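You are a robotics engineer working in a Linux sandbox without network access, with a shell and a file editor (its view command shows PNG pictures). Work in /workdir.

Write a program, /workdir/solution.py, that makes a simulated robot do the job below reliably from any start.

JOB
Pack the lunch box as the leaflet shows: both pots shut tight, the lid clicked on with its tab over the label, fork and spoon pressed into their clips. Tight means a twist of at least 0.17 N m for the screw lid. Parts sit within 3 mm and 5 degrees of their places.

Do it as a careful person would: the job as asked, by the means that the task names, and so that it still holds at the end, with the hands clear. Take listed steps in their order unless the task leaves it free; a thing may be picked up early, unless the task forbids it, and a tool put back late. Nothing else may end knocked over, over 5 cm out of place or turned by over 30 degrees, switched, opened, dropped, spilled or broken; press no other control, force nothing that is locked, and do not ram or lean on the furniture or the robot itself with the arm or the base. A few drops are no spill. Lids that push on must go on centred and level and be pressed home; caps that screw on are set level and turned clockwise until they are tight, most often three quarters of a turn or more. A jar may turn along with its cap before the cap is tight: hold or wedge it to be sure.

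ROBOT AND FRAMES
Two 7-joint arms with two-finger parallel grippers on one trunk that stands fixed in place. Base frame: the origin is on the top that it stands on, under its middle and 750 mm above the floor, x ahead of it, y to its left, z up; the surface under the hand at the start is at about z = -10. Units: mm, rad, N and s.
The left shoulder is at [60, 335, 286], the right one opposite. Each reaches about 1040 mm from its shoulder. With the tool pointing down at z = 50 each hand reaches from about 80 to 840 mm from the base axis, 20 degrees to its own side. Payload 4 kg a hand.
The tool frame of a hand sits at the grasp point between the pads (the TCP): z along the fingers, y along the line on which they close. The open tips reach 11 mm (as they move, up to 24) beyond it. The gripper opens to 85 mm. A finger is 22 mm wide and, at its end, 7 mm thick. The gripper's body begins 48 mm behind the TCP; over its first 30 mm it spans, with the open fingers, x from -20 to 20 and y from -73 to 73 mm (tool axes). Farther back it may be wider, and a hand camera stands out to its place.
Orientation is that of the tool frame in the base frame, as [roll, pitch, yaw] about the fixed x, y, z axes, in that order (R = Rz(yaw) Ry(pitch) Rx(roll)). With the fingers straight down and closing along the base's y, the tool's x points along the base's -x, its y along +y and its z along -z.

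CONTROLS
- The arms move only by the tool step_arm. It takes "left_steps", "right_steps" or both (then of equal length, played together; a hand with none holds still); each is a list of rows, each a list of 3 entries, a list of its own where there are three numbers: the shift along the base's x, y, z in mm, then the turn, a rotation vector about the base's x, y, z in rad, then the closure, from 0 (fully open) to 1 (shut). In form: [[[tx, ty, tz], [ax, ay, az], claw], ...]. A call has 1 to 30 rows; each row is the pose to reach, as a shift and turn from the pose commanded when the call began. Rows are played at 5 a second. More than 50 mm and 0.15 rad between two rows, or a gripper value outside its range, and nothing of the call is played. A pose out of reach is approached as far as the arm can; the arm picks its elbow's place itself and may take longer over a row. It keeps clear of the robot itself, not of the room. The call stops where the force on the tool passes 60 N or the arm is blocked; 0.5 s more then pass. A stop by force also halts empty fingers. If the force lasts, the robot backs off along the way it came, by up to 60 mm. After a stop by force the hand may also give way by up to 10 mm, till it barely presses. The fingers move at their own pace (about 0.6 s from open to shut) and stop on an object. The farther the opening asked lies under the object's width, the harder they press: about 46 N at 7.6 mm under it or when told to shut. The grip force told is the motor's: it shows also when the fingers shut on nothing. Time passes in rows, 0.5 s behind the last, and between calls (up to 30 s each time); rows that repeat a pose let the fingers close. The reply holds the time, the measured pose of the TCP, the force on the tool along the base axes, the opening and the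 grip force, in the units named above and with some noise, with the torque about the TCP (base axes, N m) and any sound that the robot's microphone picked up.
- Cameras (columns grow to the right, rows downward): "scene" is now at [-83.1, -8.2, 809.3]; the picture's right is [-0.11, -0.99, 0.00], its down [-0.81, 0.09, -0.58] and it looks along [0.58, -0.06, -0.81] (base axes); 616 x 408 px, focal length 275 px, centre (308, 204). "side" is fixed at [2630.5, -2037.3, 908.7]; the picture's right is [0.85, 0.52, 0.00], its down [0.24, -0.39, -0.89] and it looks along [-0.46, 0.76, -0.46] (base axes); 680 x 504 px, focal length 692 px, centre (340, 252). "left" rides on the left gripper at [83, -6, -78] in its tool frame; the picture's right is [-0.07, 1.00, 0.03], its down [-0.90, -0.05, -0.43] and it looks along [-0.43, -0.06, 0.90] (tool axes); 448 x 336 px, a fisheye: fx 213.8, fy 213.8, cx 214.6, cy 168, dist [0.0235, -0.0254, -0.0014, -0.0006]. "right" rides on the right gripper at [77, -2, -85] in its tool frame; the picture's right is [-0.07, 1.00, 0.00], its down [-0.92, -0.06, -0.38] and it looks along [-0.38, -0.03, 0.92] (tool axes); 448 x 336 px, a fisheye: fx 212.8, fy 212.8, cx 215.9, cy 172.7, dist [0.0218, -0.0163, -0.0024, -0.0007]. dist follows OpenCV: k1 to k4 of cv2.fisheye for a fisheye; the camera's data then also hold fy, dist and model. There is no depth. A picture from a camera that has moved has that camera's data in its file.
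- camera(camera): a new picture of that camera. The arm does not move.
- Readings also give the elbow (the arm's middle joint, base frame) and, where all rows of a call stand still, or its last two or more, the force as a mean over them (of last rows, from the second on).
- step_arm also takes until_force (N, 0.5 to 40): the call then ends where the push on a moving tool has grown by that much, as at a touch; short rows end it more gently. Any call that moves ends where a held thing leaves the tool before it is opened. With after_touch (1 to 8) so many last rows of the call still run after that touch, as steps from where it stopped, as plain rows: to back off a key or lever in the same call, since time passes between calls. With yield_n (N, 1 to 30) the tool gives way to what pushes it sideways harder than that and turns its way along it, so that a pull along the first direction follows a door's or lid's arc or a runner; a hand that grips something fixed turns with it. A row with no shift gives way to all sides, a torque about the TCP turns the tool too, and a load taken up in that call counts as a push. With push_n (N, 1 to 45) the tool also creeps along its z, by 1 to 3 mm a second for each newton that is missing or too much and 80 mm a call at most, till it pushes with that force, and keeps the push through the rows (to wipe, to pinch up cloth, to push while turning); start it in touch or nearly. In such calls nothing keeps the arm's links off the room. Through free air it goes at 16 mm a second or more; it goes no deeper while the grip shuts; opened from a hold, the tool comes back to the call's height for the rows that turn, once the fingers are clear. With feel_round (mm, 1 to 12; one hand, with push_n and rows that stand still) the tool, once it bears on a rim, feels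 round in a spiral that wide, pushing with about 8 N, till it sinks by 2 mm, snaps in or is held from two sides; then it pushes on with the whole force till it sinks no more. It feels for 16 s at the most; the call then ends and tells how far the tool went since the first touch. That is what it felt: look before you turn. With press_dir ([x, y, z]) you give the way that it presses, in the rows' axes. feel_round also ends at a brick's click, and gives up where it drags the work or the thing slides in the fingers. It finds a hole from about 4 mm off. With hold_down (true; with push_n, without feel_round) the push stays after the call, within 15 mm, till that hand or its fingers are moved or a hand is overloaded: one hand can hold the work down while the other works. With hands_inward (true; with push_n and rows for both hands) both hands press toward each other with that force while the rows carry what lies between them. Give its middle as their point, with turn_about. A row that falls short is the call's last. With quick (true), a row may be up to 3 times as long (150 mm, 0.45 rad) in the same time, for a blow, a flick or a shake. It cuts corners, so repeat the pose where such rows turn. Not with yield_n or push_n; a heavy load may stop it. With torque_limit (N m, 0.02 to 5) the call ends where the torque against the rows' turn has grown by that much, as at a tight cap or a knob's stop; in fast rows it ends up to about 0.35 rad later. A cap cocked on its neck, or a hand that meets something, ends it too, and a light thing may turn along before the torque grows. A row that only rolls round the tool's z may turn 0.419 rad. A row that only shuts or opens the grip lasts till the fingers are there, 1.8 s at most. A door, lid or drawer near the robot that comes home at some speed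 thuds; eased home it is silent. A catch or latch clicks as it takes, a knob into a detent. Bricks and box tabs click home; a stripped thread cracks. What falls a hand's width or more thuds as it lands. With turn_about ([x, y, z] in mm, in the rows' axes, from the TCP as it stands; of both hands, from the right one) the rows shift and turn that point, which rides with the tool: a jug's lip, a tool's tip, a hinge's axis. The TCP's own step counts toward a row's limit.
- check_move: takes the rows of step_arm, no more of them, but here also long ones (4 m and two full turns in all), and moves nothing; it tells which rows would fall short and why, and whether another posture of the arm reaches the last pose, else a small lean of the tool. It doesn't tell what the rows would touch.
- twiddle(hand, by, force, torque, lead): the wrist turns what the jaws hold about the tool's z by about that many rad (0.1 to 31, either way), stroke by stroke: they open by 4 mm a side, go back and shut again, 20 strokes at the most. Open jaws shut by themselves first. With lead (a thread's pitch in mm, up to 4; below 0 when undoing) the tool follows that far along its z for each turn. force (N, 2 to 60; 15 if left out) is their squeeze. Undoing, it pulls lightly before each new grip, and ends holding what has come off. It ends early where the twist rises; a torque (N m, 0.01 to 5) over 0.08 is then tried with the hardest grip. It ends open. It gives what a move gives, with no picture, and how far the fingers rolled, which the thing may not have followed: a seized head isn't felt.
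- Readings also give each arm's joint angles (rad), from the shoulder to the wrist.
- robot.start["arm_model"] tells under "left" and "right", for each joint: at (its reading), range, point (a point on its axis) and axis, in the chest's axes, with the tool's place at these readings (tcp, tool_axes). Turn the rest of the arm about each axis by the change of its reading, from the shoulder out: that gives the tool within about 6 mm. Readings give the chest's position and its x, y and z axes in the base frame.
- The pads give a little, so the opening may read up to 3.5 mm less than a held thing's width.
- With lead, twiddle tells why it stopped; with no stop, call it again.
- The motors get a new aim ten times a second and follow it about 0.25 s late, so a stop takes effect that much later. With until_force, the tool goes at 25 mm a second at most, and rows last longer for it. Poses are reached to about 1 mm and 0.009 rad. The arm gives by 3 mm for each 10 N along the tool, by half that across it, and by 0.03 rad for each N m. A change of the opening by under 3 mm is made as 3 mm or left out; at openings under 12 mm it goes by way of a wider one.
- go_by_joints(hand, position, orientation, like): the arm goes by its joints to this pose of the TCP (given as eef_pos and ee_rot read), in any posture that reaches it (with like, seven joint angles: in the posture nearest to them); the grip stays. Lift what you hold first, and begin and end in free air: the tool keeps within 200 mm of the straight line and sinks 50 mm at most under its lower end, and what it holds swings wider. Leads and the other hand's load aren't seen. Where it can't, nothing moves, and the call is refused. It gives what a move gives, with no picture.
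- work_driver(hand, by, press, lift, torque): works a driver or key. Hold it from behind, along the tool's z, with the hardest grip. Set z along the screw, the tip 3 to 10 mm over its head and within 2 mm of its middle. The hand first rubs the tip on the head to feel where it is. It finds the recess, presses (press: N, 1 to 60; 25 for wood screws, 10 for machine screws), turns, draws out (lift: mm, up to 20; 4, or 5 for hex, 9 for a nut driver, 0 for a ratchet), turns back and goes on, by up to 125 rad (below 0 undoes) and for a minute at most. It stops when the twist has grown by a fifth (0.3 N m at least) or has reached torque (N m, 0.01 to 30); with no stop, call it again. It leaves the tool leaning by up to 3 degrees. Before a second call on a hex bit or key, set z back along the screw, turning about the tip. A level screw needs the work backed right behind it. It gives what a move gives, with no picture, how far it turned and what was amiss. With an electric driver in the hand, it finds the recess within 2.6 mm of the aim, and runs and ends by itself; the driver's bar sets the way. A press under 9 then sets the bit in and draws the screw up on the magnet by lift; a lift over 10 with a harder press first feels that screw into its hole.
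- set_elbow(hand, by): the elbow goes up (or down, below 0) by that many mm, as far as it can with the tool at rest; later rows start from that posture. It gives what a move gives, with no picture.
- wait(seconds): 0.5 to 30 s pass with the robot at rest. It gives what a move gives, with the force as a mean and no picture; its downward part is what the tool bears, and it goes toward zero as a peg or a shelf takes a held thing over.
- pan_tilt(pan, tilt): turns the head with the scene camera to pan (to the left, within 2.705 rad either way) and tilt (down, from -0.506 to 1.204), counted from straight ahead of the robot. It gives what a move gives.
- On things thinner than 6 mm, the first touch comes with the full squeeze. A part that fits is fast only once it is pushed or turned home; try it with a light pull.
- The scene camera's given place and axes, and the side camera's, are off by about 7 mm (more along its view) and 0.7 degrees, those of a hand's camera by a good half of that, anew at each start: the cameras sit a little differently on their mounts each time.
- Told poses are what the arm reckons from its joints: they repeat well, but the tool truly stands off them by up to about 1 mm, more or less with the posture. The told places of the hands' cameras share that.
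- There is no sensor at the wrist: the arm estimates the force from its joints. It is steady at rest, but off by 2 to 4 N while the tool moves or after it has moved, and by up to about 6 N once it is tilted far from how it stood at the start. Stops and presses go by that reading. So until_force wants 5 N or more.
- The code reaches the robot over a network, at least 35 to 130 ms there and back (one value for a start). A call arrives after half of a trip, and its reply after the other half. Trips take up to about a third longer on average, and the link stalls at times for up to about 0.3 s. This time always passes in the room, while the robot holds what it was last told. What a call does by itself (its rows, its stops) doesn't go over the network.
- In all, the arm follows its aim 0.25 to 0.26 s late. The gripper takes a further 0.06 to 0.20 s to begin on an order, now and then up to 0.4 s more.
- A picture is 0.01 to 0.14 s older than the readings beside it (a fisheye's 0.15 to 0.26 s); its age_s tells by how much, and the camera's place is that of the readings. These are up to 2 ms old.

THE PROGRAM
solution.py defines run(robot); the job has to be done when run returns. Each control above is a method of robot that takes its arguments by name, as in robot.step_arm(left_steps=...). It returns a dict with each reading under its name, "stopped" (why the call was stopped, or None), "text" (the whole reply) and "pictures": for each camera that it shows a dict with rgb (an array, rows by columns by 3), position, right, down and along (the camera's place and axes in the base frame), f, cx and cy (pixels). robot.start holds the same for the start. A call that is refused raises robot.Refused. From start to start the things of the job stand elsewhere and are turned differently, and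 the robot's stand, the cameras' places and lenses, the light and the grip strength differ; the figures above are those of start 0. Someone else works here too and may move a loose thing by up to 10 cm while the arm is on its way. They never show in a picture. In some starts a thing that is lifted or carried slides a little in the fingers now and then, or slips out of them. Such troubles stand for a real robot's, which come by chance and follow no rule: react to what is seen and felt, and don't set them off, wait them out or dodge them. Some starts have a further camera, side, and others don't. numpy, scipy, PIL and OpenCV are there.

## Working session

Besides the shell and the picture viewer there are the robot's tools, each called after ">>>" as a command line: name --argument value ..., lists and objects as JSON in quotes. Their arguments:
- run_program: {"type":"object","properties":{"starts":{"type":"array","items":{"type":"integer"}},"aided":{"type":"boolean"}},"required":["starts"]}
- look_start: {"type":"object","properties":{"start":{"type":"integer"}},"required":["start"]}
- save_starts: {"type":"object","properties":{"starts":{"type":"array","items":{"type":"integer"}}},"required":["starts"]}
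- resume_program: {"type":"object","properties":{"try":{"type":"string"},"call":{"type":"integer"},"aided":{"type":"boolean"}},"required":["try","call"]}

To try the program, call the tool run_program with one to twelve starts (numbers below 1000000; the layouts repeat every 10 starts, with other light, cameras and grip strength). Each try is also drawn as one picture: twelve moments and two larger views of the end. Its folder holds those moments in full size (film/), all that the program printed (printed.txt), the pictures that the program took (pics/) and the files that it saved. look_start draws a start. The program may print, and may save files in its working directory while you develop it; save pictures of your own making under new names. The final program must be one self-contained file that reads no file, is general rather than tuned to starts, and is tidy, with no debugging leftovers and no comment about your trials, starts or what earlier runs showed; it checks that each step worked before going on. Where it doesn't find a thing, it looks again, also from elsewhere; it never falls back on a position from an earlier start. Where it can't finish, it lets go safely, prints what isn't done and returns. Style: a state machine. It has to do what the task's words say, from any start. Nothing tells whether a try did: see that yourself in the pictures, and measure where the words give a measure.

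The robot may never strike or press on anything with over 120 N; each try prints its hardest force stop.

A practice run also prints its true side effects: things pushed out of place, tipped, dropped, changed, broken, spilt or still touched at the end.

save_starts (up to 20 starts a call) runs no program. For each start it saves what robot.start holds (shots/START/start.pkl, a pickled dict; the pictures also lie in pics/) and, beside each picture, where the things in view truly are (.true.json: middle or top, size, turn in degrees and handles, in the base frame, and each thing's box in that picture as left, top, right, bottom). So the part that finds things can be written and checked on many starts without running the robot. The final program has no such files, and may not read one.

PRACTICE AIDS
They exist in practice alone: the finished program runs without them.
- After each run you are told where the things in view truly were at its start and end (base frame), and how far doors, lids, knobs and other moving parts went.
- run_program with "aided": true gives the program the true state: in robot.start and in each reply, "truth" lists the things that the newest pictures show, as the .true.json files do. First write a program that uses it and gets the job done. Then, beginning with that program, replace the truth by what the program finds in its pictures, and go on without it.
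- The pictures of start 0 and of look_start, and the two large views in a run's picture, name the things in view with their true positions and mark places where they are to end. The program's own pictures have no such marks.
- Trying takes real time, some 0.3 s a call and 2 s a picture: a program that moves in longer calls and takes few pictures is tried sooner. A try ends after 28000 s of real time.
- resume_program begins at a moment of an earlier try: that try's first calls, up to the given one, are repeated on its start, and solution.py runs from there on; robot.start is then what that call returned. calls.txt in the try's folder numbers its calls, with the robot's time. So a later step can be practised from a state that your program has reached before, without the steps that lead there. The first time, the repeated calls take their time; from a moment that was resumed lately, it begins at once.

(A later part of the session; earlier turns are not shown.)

```bash
cd /workdir && cat build.sh && ls src exp && wc -l src/*.py && tail -40 runs/045_start301/trace.txt
```

```text
#!/bin/bash
# build.sh [experiment files]
cd /workdir; cat src/[a-z]_*.py "$@" > solution.py && python3 -m py_compile solution.py; python3 -m pyflakes solution.py 2>/dev/null | grep -v "redefinition\|imported but" | head; date
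exp:
collect.py
drops.py
drops2.py
drops3.py
e1.py
e2.py
e3.py
e4.py
e5.py
e6.py
lib.py
log.py
only.py
resume.py
rim.py
soft.py
stop.py

src:
a_geom.py
b_view.py
c_kinds.py
e_hand.py
f_bench.py
g_stray.py
h_packer.py
z_run.py
  120 src/a_geom.py
  195 src/b_view.py
  157 src/c_kinds.py
  317 src/e_hand.py
  313 src/f_bench.py
  181 src/g_stray.py
  640 src/h_packer.py
    4 src/z_run.py
 1927 total
  18  562.4 take_stock [('raisin pot', '')]
  18  562.4 == SEARCH raisin pot
  36  609.5 @ found raisin pot [-74. -48.  26.] axis [-1.   0.1  0.1] true-est [-18.3   1.4 -16. ] yaw 0.0 tilt 84 astray
  36  609.5 search left m 93 38 51 47 48 37 36 51 42 40 39 80 79
  36  609.5 @ plan left w 35.0 lean 7 askew 90
  46  634.1    in hand 0.74 [ 0.  -2.7 -0.1  0.  -0.5 -0.1] 0.69 [ 0.6 -2.  -0.4  0.  -0.3 -0. ] true-est [ -0.7 -17.8  18. ] yaw 0.0 tilt 85 gap 35.6
  46  634.1 retrieve left m 73 68
  61  666.4 hand_over right 
  70  683.7 set_back right 
  70  683.7 == SEARCH raisin pot
  86  711.5 @ found raisin pot [268. 112.  19.] axis [ 0. -0.  1.] true-est [ 0.2 -0.4 -0.3] yaw 0.0 tilt 0 
  86  711.5 search right m 93 93 93 92 77 93 77 46 42 41 43 46 46
  86  711.5 == LOCATE raisin pot
  90  721.8 locate right m 94 true-est [ 0.5  0.3 -0.8] yaw 0.0 tilt 0 gap 85.1 0.2 w -0.1
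 102  736.1    ! stopped in row 3 (right hand): the held thing left the tool; the commanded pose is now the measured one 
 103  736.1 grasp right m 65 true-est [ 1.4 -0.1 -0.8] yaw 0.0 tilt 0 gap 44.5 2.6 w -0.1
 106  741.7    in hand 0.64 [ 0.7 -0.  -0.5  0.   0.2  0. ] 0.91 [ 0.5  0.1 -0.2  0.   0.7  0. ] true-est [ 0.3 -0.2 -0.7] yaw 0.0 tilt 0 gap 44.5
 108  743.5    in hand 0.64 [ 0.7 -0.  -0.5  0.   0.2  0. ] 0.82 [ 1.   0.1 -1.8  0.   0.3  0. ] true-est [ 0.6  0.6 -1.2] yaw 0.0 tilt 0 gap 44.5
 109  745.1 carry right m 64 90 100 100 64 81
 112  750.5 seat -> RELEASE d [ 0.11 -0.27  0.84] push 0.2 w -0.6 yaw -135
 121  764.4 check right m 91 84 sho[-0.2  1.4]-0.0 sho[ 0.3 -4.5]-0.1 rai[1.2 0.9] true-est [-0.1  0.1 -0.1] yaw 0.0 tilt 0
 121  764.4 == LOCATE dip pot
 123  770.6 >>> Not done: dip pot, screw lid, snap lid, baking cup, baking cup, quiche, quiche, ice pack, clementine, box lid, fork, spoon
 123  770.6 finish right 
```

```bash
cd /workdir && cat src/a_geom.py src/b_view.py src/c_kinds.py
```

```text
"""Packs the lunch box in the order of its leaflet.

A state machine (Packer) takes each part through locate, grasp, carry, seat, release, fasten and
check. All places come from the cameras: the known shapes of the set are searched for by colour
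and then fitted to the edges in the pictures of the hand cameras, which are first calibrated on
the box itself. Seats, snaps and the twist of the screw lid are checked by touch and by sound.
"""

import time
from collections import namedtuple
from contextlib import suppress
from enum import Enum, auto
from functools import lru_cache
from itertools import product
from operator import itemgetter

import cv2
import numpy as np
from scipy.ndimage import gaussian_filter
from scipy.spatial import ConvexHull, cKDTree
from scipy.spatial.transform import Rotation

PI = np.pi
UP = np.array([0.0, 0.0, 1.0])
LEVERS = np.array([1, 1, 1, 100, 100, 100])  # weigh the turn of a step against its shift
first_item = itemgetter(0)
inverse = np.linalg.inv


# ---------------------------------------------------------------------------
# Geometry. A pose is a 4 x 4 matrix, in mm.
# ---------------------------------------------------------------------------

def pose(place=(0, 0, 0), turn=(0, 0, 0)):
    T = np.eye(4)
    T[:3, :3] = cv2.Rodrigues(np.array(turn, float))[0]
    T[:3, 3] = place
    return T


def level(place, yaw=0.0):
    return pose(place, (0, 0, yaw))


def hand_pose(place, yaw):
    """Fingers straight down, the camera standing out in the direction yaw."""
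    return level(place, yaw) @ pose(turn=(PI, 0, 0))


def raised(T, by):
    return pose((0, 0, by)) @ T


def at_height(T, z):
    return raised(T, z - T[2, 3])


def upright(T, z):
    return at_height(level(T[:3, 3], yaw_of(T)), z)


def nudged(T, step):
    """T shifted by step[:3] and turned about its origin by step[3:], in base axes."""
    N = pose(T[:3, 3] + step[:3], step[3:6])
    N[:3, :3] = N[:3, :3] @ T[:3, :3]
    return N


def difference(A, B):
    """The step for which nudged(A, step) is B."""
    turn = Rotation.from_matrix(B[:3, :3] @ A[:3, :3].T).as_rotvec()
    return np.r_[B[:3, 3] - A[:3, 3], turn]


def apply(T, points):
    return np.asarray(points, float) @ T[:3, :3].T + T[:3, 3]


def yaw_of(T):
    return np.arctan2(T[1, 0], T[0, 0])


def tilt_of(T):
    return np.arccos(np.clip(T[2, 2], -1, 1))


def wrap(angle, period=2 * PI):
    return (angle + period / 2) % period - period / 2


def norm(v):
    return np.linalg.norm(v, axis=-1)


def unit(v):
    return v / (norm(v)[..., None] + 1e-12)


def ramp(v, zero, one):
    return np.clip((v - zero) / (one - zero), 0, 1)


def block(xs, ys, zs):
    return np.array([[x, y, z] for x in xs for y in ys for z in zs], float)


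def turned(*profile):
    """Corner points of a body of revolution, from (radius, height) pairs."""
    a = np.arange(40) * PI / 20
    return np.vstack([np.c_[r * np.cos(a), r * np.sin(a), np.full(40, z)] for r, z in profile])


def rounded(half_x, half_y, radius, z):
    """Corner points of a rectangle with round corners."""
    points = []
    for k, (sx, sy) in enumerate(((1, 1), (-1, 1), (-1, -1), (1, -1))):
        for a in (k + np.linspace(0, 1, 5)) * PI / 2:
            points.append((sx * (half_x - radius) + radius * np.cos(a),
                           sy * (half_y - radius) + radius * np.sin(a), z))
    return np.array(points)


# ---------------------------------------------------------------------------
# Pictures
# ---------------------------------------------------------------------------

# Middle and half width of the hue in degrees; the saturations from doubtful to sure.
HUES = {"teal": (173, 36, 0.20, 0.36), "yellow": (50, 19, 0.20, 0.65), "green": (88, 25, 0.27, 0.45),
        "orange": (25, 15, 0.42, 0.70), "pink": (336, 30, 0.22, 0.38), "red": (359, 21, 0.35, 0.52),
        "blue": (218, 22, 0.26, 0.42), "ice": (208, 22, 0.14, 0.30), "purple": (276, 28, 0.14, 0.30),
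        "crust": (44, 22, 0.25, 0.75)}


class View:
    """A picture with its camera. `camera` maps (right, down, along) to the base frame."""

    def __init__(self, picture, mount_error=np.eye(4), balance=1.0):
        self.rgb = np.float32(picture["rgb"] / 255 * balance)
        self.tints = self.rgb - 0.9 * cv2.cvtColor(self.rgb, cv2.COLOR_RGB2GRAY)[..., None]
        self.told = pose(picture["position"])
        axes = np.array([picture["right"], picture["down"], picture["along"]], float).T
        self.told[:3, :3] = Rotation.from_matrix(axes).as_matrix()
        self.camera = self.told @ mount_error
        self.focal = np.array([picture["f"], picture.get("fy", picture["f"])], float)
        self.centre = np.array([picture["cx"], picture["cy"]], float) - 0.5
        self.dist = picture["dist"] if picture.get("model") == "fisheye" else None
        lit = (cv2.blur(self.rgb.max(2), (3, 3)) > 0.035).astype(np.uint8)
        lit = cv2.morphologyEx(lit, cv2.MORPH_CLOSE, np.ones((15, 15), np.uint8))
        self.clear = self.lit = cv2.erode(lit, np.ones((7, 7), np.uint8)).astype(np.float32)
        self.hsv = cv2.split(cv2.cvtColor(cv2.GaussianBlur(self.rgb, (0, 0), 0.6), cv2.COLOR_RGB2HSV))
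        hue, saturation, _ = self.hsv
        self.shades = np.intp(hue / 10) * (saturation > 0.15) * 6 + np.intp(saturation * 5.9)
        self.blown = picture["rgb"].max(2) > 248
        self.masks = {}

    @property
    def eye(self):
        return self.camera[:3, 3]

    def project(self, points):
        c = (np.asarray(points, float) - self.eye) @ self.camera[:3, :3]
        if self.dist is None:
            return self.centre + self.focal * c[..., :2] / np.maximum(c[..., 2:], 1)
        r = np.hypot(c[..., 0], c[..., 1]) + 1e-9
        angle = np.minimum(np.arctan2(r, c[..., 2]), 1.45)
        bent = angle * np.polyval([*self.dist[::-1], 1], angle * angle)
        return self.centre + self.focal * c[..., :2] * (bent / r)[..., None]

    def sight(self, points):
        """How well places are seen, from 0 to 1: best from straight above."""
        points = np.array(points, ndmin=3)
        return np.squeeze(sample(self.clear, self.project(points)) * unit(self.eye - points)[..., 2] ** 4)

    def mask(self, colour):
        """How much each pixel looks like the colour, from 0 to 1."""
        if colour not in self.masks:
            hue, saturation, value = self.hsv
            if colour == "white":
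                m = ramp(np.log(value + 0.01) - 3 * saturation, -2, -0.3)
            elif colour == "dark":
                m = ramp(saturation, 0.55, 0.4) * ramp(value, 0.55, 0.25)
            else:
                middle, half, doubtful, sure = HUES[colour]
                glare = np.clip(value / np.median(value[self.clear > 0]), 1, 1.6)  # pales a colour
                m = (ramp(abs(wrap(hue - middle, 360)) - 9 * (glare - 1), half + 4, half - 4)
                     * ramp(saturation * glare ** 2, doubtful, sure) * ramp(value, 0.06, 0.14))
            self.masks[colour] = m.astype(np.float32)
        return self.masks[colour]

    def outline(self, corners, spacing=2.5):
        """Points on the outline of a convex body: two corners each and the share of the second."""
        rays = corners - self.eye
        ahead = unit(unit(rays).mean(0))
        across = unit(np.cross(ahead, self.camera[:3, 1] + 0.01 * self.camera[:3, 0]))
        flat = rays @ np.c_[across, np.cross(ahead, across)] / np.maximum(rays @ ahead, 1)[:, None]
        i = cv2.convexHull(np.float32(flat * 200), returnPoints=False)[:, 0]
        j = np.roll(i, -1)
        run = np.r_[0, np.cumsum(norm(unit(rays[i]) - unit(rays[j])) * self.focal[0] + 1e-9)]
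        at = np.arange(min(spacing, run[-1]) / 2, run[-1], spacing)
        k = np.searchsorted(run, at) - 1
        t = (at - run[k]) / (run[k + 1] - run[k])
        near, far = norm(rays[i[k]]), norm(rays[j[k]])
        return i[k], j[k], (t * near / (t * near + (1 - t) * far))[:, None]

    def cover(self, bodies, margin=0):
        """The pixels that these convex bodies cover."""
        covered = np.zeros(self.clear.shape, np.uint8)
        for corners in bodies:
            i, j, t = self.outline(corners)
            line = self.project(corners[i] * (1 - t) + corners[j] * t)
            cv2.fillPoly(covered, [np.int32(np.round(line * 8))], 1, shift=3)
        kernel = np.ones((2 * abs(margin) + 1,) * 2, np.uint8)
        return (cv2.dilate if margin > 0 else cv2.erode)(covered, kernel)

    def likeness(self, colour, corners, clear):
        """How much each pixel looks like a body: by its usual colour, and by the shades that lie
        inside its outline rather than around it. Also gives how much of the inside has the colour."""
        inside, rim, wide = (self.cover([corners], margin) * clear > 0.5 for margin in (-2, 2, 14))
        own, other = (np.bincount(self.shades[area], minlength=37 * 6) / (area.sum() + 20)
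                      for area in (inside, wide & ~rim))
        learnt = np.float32((own + 0.001) / (own + other + 0.002))[self.shades]
        if colour == "white":
            learnt += 5 * np.log(self.hsv[2] + 0.05)
        return self.mask(colour) + learnt, np.maximum(self.mask(colour), 0.3 * self.blown)[inside]


def sample(image, pixels):
    pixels = np.float32(pixels)
    return cv2.remap(image, pixels[..., 0], pixels[..., 1], cv2.INTER_LINEAR)


def find_edges(image, clear, likeness, pixels, normals, reach):
    """Where the likeness ends along each outward normal: offsets in pixels, found, visible."""
    s = np.arange(-reach - 4, reach + 4.1, 0.5)
    line = pixels[:, None] + s[None, :, None] * normals[:, None]
    side = (normals[:, ::-1] * (0.9, -0.9))[:, None]
    rgb = sum(sample(image, line + k * side) for k in (-1, 0, 1)) / 3
    mask = sum(sample(likeness, line + k * side) for k in (-1, 0, 1)) / 3
    free = sample(clear, line) > 0.99
    k = np.arange(8, len(s) - 8)
    fall = sum(mask[:, k - d] - mask[:, k + d] for d in (2, 3, 4, 5)) / 4
    slope = norm(rgb[:, k + 1] - rgb[:, k - 1])
    score = fall * np.sqrt(slope) * np.exp(-0.5 * (s[k] / reach) ** 2)
    score *= free[:, k - 4] & free[:, k] & free[:, k + 4]
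    best = score.argmax(1)
    rows = np.arange(len(pixels))
    around = rgb[rows[:, None], k[best][:, None] + np.arange(-4, 5)]
    change = unit(around[:, 6:].mean(1) - around[:, :3].mean(1))
    weight = np.maximum(((around[:, 2:] - around[:, :-2]) * change[:, None]).sum(2), 0) ** 2 + 1e-12
    offset = s[k[best]] + weight @ np.arange(-1.5, 1.6, 0.5) / weight.sum(1)
    found = (fall[rows, best] > 0.25) & (slope[rows, best] > 0.02) & (score[rows, best] > 0)
    return offset, found, free[:, len(s) // 2]


class Fit:
    """Parameters of a shape, fitted so that its outlines lie on the edges in some views.

    build(x, view) gives the shape as (colour, corners) of convex bodies; those without a colour
    are clear. The bodies from hidden(view) hide it. `leeway` is how far each parameter is expected
    to be off; 0 keeps it fixed. `tint` is the share of the inside that has the right colour; `merit`
    that of the visible outline that has an edge at its place, and less where the tint is low."""

    def __init__(self, build, start, leeway, views, reaches, hidden=lambda view: []):
        self.build, self.views, self.x = build, views, np.array(start, float)
        start, leeway = self.x.copy(), np.array(leeway, float)
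        steps = np.diag(leeway)[leeway > 0]
        clear = [view.clear * (1 - view.cover(hidden(view))) for view in views]
        u = np.zeros(len(steps))
        self.merit = self.tint = 0.0
        for reach in reaches:
            self.pair_up(views, clear, reach)
            if sum(len(p[2]) for p in self.pairs) < 8:
                return
            slopes = np.array([(self.misses(self.x + 0.01 * d) - self.misses(self.x)) / 0.01
                               for d in steps]).T
            miss, before = self.misses(self.x), u
            for scale in np.geomspace(reach, max(reach / 5, 0.45), 8):
                weight = 1 / (1 + ((miss + slopes @ (u - before)) / scale) ** 2) ** 1.5
                normal = slopes.T @ (slopes * weight[:, None]) + np.eye(len(u))
                u = np.linalg.solve(normal, slopes.T @ (weight * (slopes @ before - miss)))
            self.x = start + u @ steps
        support = (abs(self.misses(self.x)) < 1.1).sum() / max(self.visible, 20)
        self.tint = np.mean(self.tints + [0.5] * 5)
        self.merit = support * ramp(self.tint, 0.03, 0.3)

    def pair_up(self, views, clear, reach):
        self.pairs, self.tints, self.visible = [], [], 0
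        for view, free in zip(views, clear):
            bodies = self.build(self.x, view)
            for n, (colour, corners) in enumerate(bodies):
                if colour is None:
                    continue
                i, j, t = view.outline(corners)
                points = corners[i] * (1 - t) + corners[j] * t
                pixels = view.project(points)
                along = unit(view.project(points + 0.1 * unit(corners[j] - corners[i])) - pixels)
                normals = along[:, ::-1] * (1, -1)
                others = [b for m, (c, b) in enumerate(bodies) if m != n and c == colour]
                own = free * (1 - view.cover(others)) if others else free
                likeness, tints = view.likeness(colour, corners, own)
                self.tints.extend(tints)
                image = view.tints if colour in HUES else view.rgb
                offset, ok, visible = find_edges(image, own, likeness, pixels, normals, reach)
                edges = pixels + offset[:, None] * normals
                self.pairs.append((view, n, i[ok], j[ok], t[ok], edges[ok], normals[ok]))
                self.visible += visible.sum()

    def misses(self, x):
        bodies = {view: self.build(x, view) for view in self.views}
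        out = []
        for view, n, i, j, t, edges, normals in self.pairs:
            corners = bodies[view][n][1]
            pixels = view.project(corners[i] * (1 - t) + corners[j] * t)
            out.append(((pixels - edges) * normals).sum(1))
        return np.concatenate(out)


# ---------------------------------------------------------------------------
# The parts of the set, as coloured convex bodies at scale 1; the scale is measured.
# Each origin lies on the part's underside. The box's x points to the right of
# someone who faces the label.
# ---------------------------------------------------------------------------

def prism(half_x, half_y, radius, *heights):
    return np.vstack([rounded(half_x, half_y, radius, z) for z in heights])


def ellipse(middle, half_x, half_y, z):
    return turned((1, z)) * (half_x, half_y, 1) + (middle, 0, 0)


RIM, FLOOR, WALL = 51.0, 3.8, 2.3
BOX_X, BOX_Y = 107.9, 74.8
PITCH = 4.0  # of the screw lid's thread
POT = turned((19.3, 0), (22.1, 24), (20.2, 35))
CUTLERY = ("fork", "spoon")
HANDLE = block((-38, 43), (-5.5, 5.5), (0, 8))
SHAPES = {
    "box": [("teal", prism(BOX_X, BOX_Y, 8, FLOOR, RIM))],
    "long divider": [("yellow", block((-104.5, 104.5), (-1.4, 1.4), (0, 38)))],
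    "short divider": [("green", block((-71.5, 71.5), (-1.4, 1.4), (0, 38)))],
    "raisin pot": [("orange", POT), ("dark", turned((18.5, 35)))],
    "dip pot": [(None, POT), ("white", turned((20, 35)))],
    "screw lid": [("red", turned((24, 0), (24, 11.2)))],
    "snap lid": [("blue", turned((23.8, 0), (23.9, 11.3)))],
    "baking cup": [("pink", turned((19.5, 0), (26.7, 21.3)))],
    "quiche": [("crust", turned((18, 0), (23.5, 22), (23.5, 25.2)))],
    "clementine": [("orange", turned(*[(25 * np.sin(a) ** 0.23, 19 * (1 - np.cos(a)))
                                      for a in np.linspace(0.2, PI - 0.2, 11)]))],
    "ice pack": [("ice", np.vstack([prism(25.3, 25.3, 5.5, 3.5, 20.9),
                                    prism(21.8, 21.8, 2, 0, 24.4)]))]
    + [("white", apply(level((0, 0, 24.6), k * PI / 3), block((-14, 14), (-1.2, 1.2), (0,))))
       for k in range(3)],
    "box lid": [("teal", prism(110.5, 77.2, 10, 0, 11)),
                ("white", block((-37.3, 37.3), (-6.5, 6.5), (12, 27.4)))]
    + [(colour, block((x - 4.2, x + 4.2), (y - 9, y + 9), (12, 22)))
       for colour, y in (("yellow", -44), ("purple", 44)) for x in (-47.3, 0)],
    "fork": [("yellow", HANDLE),
             ("yellow", np.vstack([block((x,), (-y, y), (2.2, 5.8)) for x, y in ((43, 5.5), (52, 10.4), (82, 9))]))],
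    "spoon": [("purple", HANDLE),
              ("purple", np.vstack([ellipse(61.5, 19.7, 14.1, 8), ellipse(61.5, 13, 9, 3)]))],
}


# period: the turn after which the part looks the same; 0 if it is round.
# width: across the fingers; held: their opening on it; shut: the first and the last opening to ask
# for a hold; loose: the one to let it go; tips: their height over its underside; offsets: where
# along it to take it.
# entry: how far it goes into its seat; push: the force in N for that, 0 if it is only set down.
# top, spread: where the tips press on it and their opening then; drag: whether it may be dragged;
# inside: the opening at which the fingers fill it; soft: whether it gives too easily to be felt.
Handling = namedtuple("Handling", "period width held shut loose tips offsets entry push top spread drag inside soft",
                      defaults=(0, 0, False, 0, False))
HANDLING = {
    "box": Handling(PI, 0, 0, (), 0, 0, (), 0, 0),
    "long divider": Handling(PI, 3, 2, (0, 0), 14, 20, (12, -12, 55, -55), 47, 10, 38),
    "short divider": Handling(PI, 3, 2, (0, 0), 14, 20, (19, -19, 48, -48), 47, 10, 38),
    "raisin pot": Handling(0, 44, 44, (43, 40), 48.5, 13, (0,), 0, 0, 34.7, 30, True),
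    "dip pot": Handling(0, 44, 44, (43.3, 40), 48.5, 13, (0,), 0, 0, 34.7, 30, True),
    "screw lid": Handling(0, 48, 47, (41, 41), 53, 3.5, (0,), 9, 7, 11, 28, True),
    "snap lid": Handling(0, 48, 47, (41, 41), 53, 3.5, (0,), 9, 12, 11, 28, True),
    "baking cup": Handling(0, 53, 37, (37, 37), 47, 6, (0,), 0, 0, 2, 0, True, 19, True),
    "quiche": Handling(0, 47, 44, (44, 42.5), 49, 14, (0,), 0, 0),
    "clementine": Handling(0, 50, 48, (47.3, 45), 52, 12, (0,), 0, 0),
    "ice pack": Handling(PI, 51, 51, (47.5, 47.5), 55, 15, (0,), 0, 0, 24.4, 24, True),
    "box lid": Handling(2 * PI, 13, 12, (0, 0), 28, 14, (0,), 8, 10, 27.4),
    "fork": Handling(2 * PI, 11, 10, (0, 0), 20, 1, (0,), 6, 8, 8),
    "spoon": Handling(2 * PI, 11, 10, (0, 0), 20, 1, (0,), 6, 8, 8),
}


class Part:
    """A part with its place on its base, which is another part or else the box."""

    def __init__(self, kind, place, yaw=0.0, base=None, fastening=None, proud=0.0, play=2.5):
        self.kind, self.how = kind, HANDLING[kind]
        self.place, self.yaw, self.base, self.fastening = np.array(place, float), yaw, base, fastening
        self.proud, self.play = proud, play  # its height in its seat until it is fastened, and how that varies
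        self.pose = self.home = self.last = None  # where it is, stood at first, and was before it got lost
        self.packed = self.fast = self.astray = False
        self.tries = self.corrections = 0
        self.snaps = 0  # how many had been heard when it was set on its seat


def leaflet():
    """The parts in the order and at the places that the leaflet shows."""
    left, right, front, back = -70.5, 70.5, -36.5, 36.5
    dividers = [Part("long divider", (0, 0, FLOOR), fastening="slot", proud=7)]
    dividers += [Part("short divider", (x, 0, FLOOR), PI / 2, fastening="slot", proud=7) for x in (-35, 35)]
    pots = [Part("raisin pot", (left, front, FLOOR)), Part("dip pot", (left, back, FLOOR))]
    caps = [Part("screw lid", (0, 0, 26.2), base=pots[0], fastening="screw", proud=6, play=7),
            Part("snap lid", (0, 0, 26), base=pots[1], fastening="snap", proud=5.5)]
    cups = [Part("baking cup", (0, y, FLOOR)) for y in (front, back)]
    quiches = [Part("quiche", (0, 0, 2.6), base=cup) for cup in cups]
    sides = [Part("ice pack", (right, front, FLOOR)), Part("clementine", (right, back, FLOOR))]
    lid = Part("box lid", (0, 0, 43.5), fastening="snap", proud=1.5)
    cutlery = [Part(kind, (-23.5, y, 15.9), base=lid, fastening="snap", proud=1.5, play=4.5)
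               for kind, y in (("fork", -44), ("spoon", 44))]
    return dividers + pots + caps + cups + quiches + sides + [lid] + cutlery


def grain(image):
    """The edges of an image as two channels that hold their strength and doubled direction."""
    slope = cv2.Sobel(image, cv2.CV_32F, 1, 0) + 1j * cv2.Sobel(image, cv2.CV_32F, 0, 1)
    doubled = np.atleast_3d(slope ** 2).sum(2)
    return np.dstack([doubled.real, doubled.imag])


def top_view(views, colour, grid, heights):
    """Three channels over a level grid: where the colour shows at two heights, and the edges at
    the upper one. Steep views count most."""
    total, seen = 0, 0.01
    for view in views:
        low, high = (view.project(grid + z * UP) for z in heights)
        weight = sample(view.clear, low) * sample(view.clear, high) * unit(view.eye - grid)[..., 2] ** 4
        mask = np.minimum(sample(view.mask(colour), low), sample(view.mask(colour), high))
        edges = grain(np.log(sample(view.rgb, high) + 0.1))
        total = total + weight[..., None] * np.dstack([mask, edges / (norm(edges)[..., None] + 1)])
        seen = seen + weight[..., None]
    return np.float32(total / seen)


def search(shape, period, views, frame, spans, count):
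    """The best (score, pose) at which the shape may stand, within the spans along a level frame."""
    radius = max(norm(corners[:, :2]).max() for _, corners in shape)
    cell = 5.0 if radius > 120 else 2.5
    yaws = np.arange(0, period, 1.6 * cell / radius) if period else [0]
    half, middle = int(radius / cell) + 5, np.intp(np.array(spans) / cell)
    xs, ys = np.meshgrid(*(np.arange(-n - half, n + half + 1) * cell for n in middle))
    scores = np.zeros((len(yaws), *(2 * middle[::-1] + 1)), np.float32)
    colours = [colour for colour in dict(shape) if colour]
    for colour in colours:
        bodies = [corners for c, corners in shape if c == colour]
        z = np.vstack(bodies)[:, 2]
        layer = top_view(views, colour, apply(frame, np.dstack([xs, ys, 0 * xs])),
                         z.min() + np.ptp(z) * np.array([0.3, 0.92]))
        for score, yaw in zip(scores, yaws):
            inside = np.zeros((2 * half + 1,) * 2, np.uint8)
            for corners in bodies:
                flat = apply(level((0, 0, 0), yaw), corners)[:, :2] / cell + half
                cv2.fillConvexPoly(inside, cv2.convexHull(np.int32(np.round(flat * 8))), 1, shift=3)
            away = cv2.distanceTransform(1 - inside, cv2.DIST_L2, 3)
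            ring, edges = (away > 1.2) & (away < 4.4), grain(np.float32(inside))
            pattern = np.dstack([inside / inside.sum() - ring / ring.sum(), edges / norm(edges).sum()])
            score += cv2.matchTemplate(layer, np.float32(pattern), cv2.TM_CCORR) / (2 * len(colours))
    best, found = scores.max(0), []
    for _ in range(count):
        row, column = np.unravel_index(best.argmax(), best.shape)
        place = np.r_[((column, row) - middle) * cell, 0]
        found.append((float(best[row, column]), frame @ level(place, yaws[scores[:, row, column].argmax()])))
        cv2.circle(best, (int(column), int(row)), 15, -1, -1)
    return found
```

```bash
cd /workdir && cat src/e_hand.py
```

```text
# ---------------------------------------------------------------------------
# The arms
# ---------------------------------------------------------------------------

class Trouble(Exception):
    """A step did not go as it should."""


class OutOfReach(Trouble):
    """An arm fell short of its goal."""


class Link:
    """The robot, with its newest readings and a count of the snaps that it has heard."""

    def __init__(self, robot):
        self.robot, self.readings, self.snaps = robot, dict(robot.start), 0

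    def call(self, control, **arguments):
        try:
            reply = getattr(self.robot, control)(**arguments)
        except self.robot.Refused as refusal:
            raise Trouble(f"{control} was refused: {refusal}")
        self.readings.update(reply)
        for line in reply.get("text", "").splitlines():
            self.snaps += line.startswith("heard") and ("snap" in line or "click" in line)
        return reply


def tip_reach(gap):
    """How far the finger tips lie beyond the TCP at this opening."""
    return np.sqrt(57.5 ** 2 - (gap / 2 - 5.5) ** 2) - 33.0


def lean_of(T):
    """The step that turns fingers pointing straight down to where they point at this pose."""
    return np.r_[0, 0, 0, unit(np.cross(T[:3, 2], UP)) * (PI - tilt_of(T))]


def gripper(gap):
    """The gripper as convex bodies in the tool frame; the two pads come first."""
    y, z = gap / 2, tip_reach(gap)

    def bar(half_width, *section):
        return np.array([(x, y + out, z - up) for x in (-half_width, half_width) for out, up in section])

    pad = prism(11, 18.75, 4.8, y, y + 6.6)[:, [0, 2, 1]] + (0, 0, z - 18.75)
    bracket = bar(7.5, (6.6, 4), (9.7, 6.2), (13.5, 11), (13.5, 46), (6.6, 46))
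    knuckle = np.vstack([bar(19.5, (1.5, 44.5), (7.5, 38.5), (11.7, 40.3), (13.5, 44.5), (13.5, 50)),
                         block((-19.5, 19.5), (6, 20), (-83, -72))])
    lever = np.vstack([bar(14, (13, 45), (31, 45), (31, 57)), block((-14, 14), (25, 68), (-85,))])
    palm = block((-38, 38), (-40, 40), (-140, -65))
    return [body * (1, side, 1) for body in (pad, bracket, knuckle, lever) for side in (1, -1)] + [palm]


def centred(held, period):
    """The pose in the tool frame that a part takes as the fingers shut on it."""
    skew = wrap(yaw_of(held), PI / 2) if period else 0
    held = nudged(held, np.r_[0, 0, 0, 0, 0, -skew])
    held[1, 3] = 0
    return held


@lru_cache(maxsize=None)
def skin(gap):
    """Points all over the gripper and its camera, in the tool frame."""
    bodies = gripper(gap) + [block((38, 78, 118), (-32, 0, 32), (-120, -58))]
    points = np.vstack([np.linspace(body[:, None], body[None], 9).reshape(-1, 3) for body in bodies])
    return points[np.unique(np.round(points / (2, 1, 2)), axis=0, return_index=True)[1]]


class Hand:
    OPEN = 85.0
    NEAREST = 245.0  # from shoulder to wrist, with the elbow fully bent
    STIFFNESS = np.array([1, 1, 1, 1, 0.25, 0.25, 0.25]) * 1e6  # of the joints, in N mm / rad

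    def __init__(self, link, side):
        self.link, self.side = link, side
        self.sign = 1 if side == "left" else -1
        self.model = link.readings["arm_model"][side]
        joints = np.array(self.model["point"], float)
        self.shoulder = np.r_[joints[0, :2], joints[1, 2]] + link.readings["chest position"]
        self.length = norm(joints[3] - joints[1]) + norm(joints[5] - joints[3])
        self.wrist = norm(self.model["tcp"] - joints[5])
        self.asked = min(self.gap, self.OPEN)
        self.mount_error, self.balance = np.eye(4), np.ones(3)
        self.unloaded, self.strain = 0.0, np.zeros(6)

    def read(self, name):
        return np.array(self.link.readings[f"{self.side}_{name}"], float)

    @property
    def tcp(self):
        return pose(self.read("eef_pos"), Rotation.from_euler("xyz", self.read("ee_rot")).as_rotvec())

    @property
    def gap(self):
        return float(self.read("finger_gap"))

    @property
    def squeeze(self):
        return float(self.read("finger_force"))

    @property
    def push(self):
        return self.read("ft_force")[2] - self.unloaded

    def look(self):
        time.sleep(0.35)  # a picture is older than its readings
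        picture = self.link.call("camera", camera=self.side)["pictures"][self.side]
        view = View(picture, self.mount_error, self.balance)
        view.tcp, view.gap, view.squeeze = self.tcp, self.gap, self.squeeze
        view.fingers = [apply(self.tcp, body) for body in gripper(self.gap)]
        view.clear = view.lit * (1 - view.cover(view.fingers, 2))
        return view

    def balance_white(self, views):
        """The gripper is grey."""
        grey = np.mean([view.rgb[view.cover(view.fingers, -6) * view.lit > 0.5].mean(0) for view in views], 0)
        self.balance = self.balance * grey.mean() / grey

    # Reach

    def spare_reach(self, T):
        distance = norm(T[:3, 3] - self.wrist * T[:3, 2] - self.shoulder)
        return min(self.length - distance, distance - self.NEAREST)

    def within_reach(self, T):
        """The pose, shifted along the line from the shoulder as far as it has to be."""
        out = np.r_[unit((T[:3, 3] - self.shoulder)[:2]), 0]
        shifted = [pose(d * out) @ T for d in sorted(range(-400, 101, 5), key=abs)]
        return next((S for S in shifted if self.spare_reach(S) > 15), T)

    def bearing(self, place):
        return np.arctan2(place[1] - self.shoulder[1], place[0] - self.shoulder[0])

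    def winding(self, T):
        """About how far the last joint stands from its middle at this pose, anticlockwise."""
        return wrap(yaw_of(T) - self.bearing(T[:3, 3]))

    def above(self, place, winding=0.0):
        return self.within_reach(hand_pose(place, self.bearing(place) + winding))

    def round_trip(self):
        """Windings from which the camera sees a place from all sides, the nearest first."""
        return np.array([2.3, 0.8, -0.8, -2.3]) * (1 if self.winding(self.tcp) > 0 else -1)

    def effort(self, T):
        """A cost that grows as the pose nears the end of the arm's reach or of its last joint."""
        spare, winding = min(self.spare_reach(T), self.spare_reach(raised(T, 70))), abs(self.winding(T))
        return 0.4 * winding ** 2 + 200 * max(winding - 2.5, 0) + 3 * ramp(spare, 150, 0) + 5 * max(20 - spare, 0)

    @property
    def home(self):
        return self.above(self.shoulder + (500, self.sign * 170, 0))

    @property
    def wound_up(self):
        """Whether the shoulder has drifted far from its usual posture."""
        first, second, third = self.read("joint angles")[:3]
        return abs(first) > 1.6 or second < 0.05 or abs(third) > 1.2

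    def straighten(self):
        """Goes home by the joints, into the posture nearest to elbow up and last joint at its middle."""
        try:
            self.link.call("go_by_joints", hand=self.side, position=self.home[:3, 3].tolist(),
                           orientation=[PI, 0.0, float(yaw_of(self.home))], like=[0, 0.55, 0, 1.2, 0, 1.4, 0])
        except Trouble as trouble:
            print(trouble)

    # Moves through the air

    def rows(self, steps, **options):
        """Plays these steps from the present aim; gives why the call was stopped, or ''."""
        claw = float(np.clip(1 - self.asked / self.OPEN, 0, 1))
        rows = [[list(map(float, s[:3])), list(map(float, s[3:])), claw] for s in steps]
        reply = self.link.call("step_arm", **{f"{self.side}_steps": rows}, **options)
        if reply["stopped"]:
            self.strain = np.zeros(6)
        return reply["stopped"] or ""

    def line(self, step, count, **options):
        count = int(np.clip(np.ceil(count), 1, 30))
        return self.rows([np.array(step, float) * (k + 1) / count for k in range(count)], **options)

    def path(self, goals, pace):
        """Poses that lead through the goals, never turning the last joint across its end."""
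        poses, now = [], self.tcp
        wound = -self.sign * self.read("joint angles")[6]
        wound += wrap(self.winding(now) - wound)
        for goal in goals:
            spin = self.winding(goal) - wound + self.bearing(goal[:3, 3]) - self.bearing(now[:3, 3])
            if abs(wrap(spin)) < 0.2 and norm((goal - now)[:2, 3]) < 30:
                spin = wrap(spin)
            first, last = lean_of(now), lean_of(goal)
            start, end = nudged(now, -first), nudged(goal, -last)
            step = np.r_[(goal - now)[:3, 3], 0, 0, spin + wrap(yaw_of(end) - yaw_of(start) - spin)]
            rows = max(norm(step[:3]) / pace, (abs(step[5]) + norm(last - first)) / 0.145)
            speeds = np.r_[0.4, np.ones(max(int(np.ceil(rows - 0.8)), 0)), 0.4]
            for t in np.cumsum(speeds) / speeds.sum():
                poses.append(nudged(nudged(start, t * step), first + t * (last - first)))
            wound += spin - self.bearing(goal[:3, 3]) + self.bearing(now[:3, 3])
            now = goal
        return poses

    def go(self, *goals, gap=None, pace=45):
        """Through free air along these poses."""
        self.asked = self.asked if gap is None else gap
        poses, origin = self.path(goals, pace), self.tcp
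        while poses:
            stopped = self.rows([difference(origin, T) for T in poses[:21]])
            if stopped and "left the tool" not in stopped:
                raise Trouble(f"the {self.side} arm was stopped: {stopped}")
            if stopped:
                misses = [difference(self.tcp, T) * LEVERS for T in poses[:21]]
                reached = int(np.argmin(norm(np.array(misses))))
                origin, poses = self.tcp, poses[reached:]
            else:
                origin, poses = poses[:21][-1], poses[21:]
        miss = difference(self.tcp, goals[-1])
        if norm(miss[:3]) > 15 or norm(miss[3:]) > 0.08:
            raise OutOfReach(f"the {self.side} arm fell short by {norm(miss[:3]):.0f} mm")

    def travel(self, goal, height, gap=None, pace=45):
        """To the goal, crossing at this height at least."""
        ends = [self.within_reach(at_height(T, height)) for T in (self.tcp, goal) if T[2, 3] < height - 3]
        if gap is not None and self.tcp[2, 3] < height - 25:
            self.go(ends.pop(0), pace=20)
        self.go(*ends, goal, gap=gap, pace=pace)

    def park(self):
        if norm((self.home - self.tcp)[:3, 3]) > 20:
            self.travel(self.home, max(min(self.tcp[2, 3] + 80, 170), 130))
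        if self.wound_up:
            self.straighten()

    def settle(self, goal):
        """Takes out the small error that a move leaves."""
        for _ in range(3):
            miss = difference(self.tcp, goal)
            if norm(miss[:3]) < 0.5 and norm(miss[3:]) < 0.005:
                break
            self.line(miss, max(norm(miss[:3]) / 10, norm(miss[3:]) / 0.1))

    def set_gap(self, gap):
        self.asked = gap
        self.rows(np.zeros((3, 6)))

    def grip(self, first, last):
        """Shuts to the first opening, and then anew a little further each time till it feels a hold."""
        for gap in np.arange(first, last - 0.1, -0.7):
            if gap < first:
                self.set_gap(first + 4)
            self.set_gap(gap)
            if self.squeeze > 1.2:
                break

    # Moves in touch

    def lower(self, goal, pace=5.0, force=8):
        """Straight to the goal, unless it is stopped twice at one place; tells whether it was."""
        self.unloaded = self.read("ft_force")[2]
        for _ in range(4):
            before = self.tcp
            step = difference(before, goal)
            if "force" not in self.line(step, norm(step[:3]) / pace, until_force=force):
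                return False
            if norm((self.tcp - before)[:3, 3]) < 2:
                break
            pace = min(pace, 2)
        return True

    def touch(self, lowest):
        """Comes to rest on what lies below; gives the height of the finger tips there."""
        if self.lower(lowest, 2.5, 6):
            self.press(6, lowest[2, 3])
        if self.tcp[2, 3] < lowest[2, 3] + 1.5:
            raise Trouble(f"the {self.side} fingers met nothing")
        return self.tcp[2, 3] - tip_reach(self.gap)

    def give(self):
        """The step of the aim that adds a newton of push straight down and none sideways."""
        T, place, columns = pose(self.link.readings["chest position"]), self.tcp[:3, 3], []
        for point, axis, angle in zip(np.array(self.model["point"]), np.array(self.model["axis"]),
                                      self.read("joint angles") - self.model["at"]):
            turning = T[:3, :3] @ axis
            columns.append(np.r_[np.cross(turning, place - apply(T, point)), turning])
            T = T @ pose(point, angle * axis) @ pose(-point)
        jacobian = np.array(columns).T
        return -jacobian @ (jacobian[2] / self.STIFFNESS) - (0, 0, 0.28, 0, 0, 0)

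    def press(self, force, lowest):
        """From a touch, pushes down till the force is reached, a snap is heard or the TCP is
        at the lowest height."""
        snaps = self.link.snaps
        for _ in range(12):
            missing, before = force - self.push, self.push
            if missing < 1.5 or self.link.snaps > snaps or self.tcp[2, 3] < lowest:
                break
            step = self.give() * min(0.9 * missing, 12)
            self.strain += step
            self.line(step, -step[2] / 2.5)
            # Where the work gave way, the arm did not bend as the step had allowed for.
            spare = step - self.give() * (self.push - before)
            if spare[2] < -2.5 and self.strain.any():
                self.strain -= spare
                self.line(-spare * (1, 1, 0, 1, 1, 1), 1)

    def ease_off(self, lift=0.0):
        """Takes the push away as it was built up, and then rises."""
        back, self.strain = -self.strain, np.zeros(6)
        steps = list(np.linspace(0, back, int(back[2] / 6) + 2)[1:])
        goal = raised(self.tcp, lift)
        if self.rows(steps + [back + (0, 0, min(h, lift), 0, 0, 0) for h in np.arange(4, lift + 4, 4)]) and lift:
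            self.go(goal, pace=10)
```

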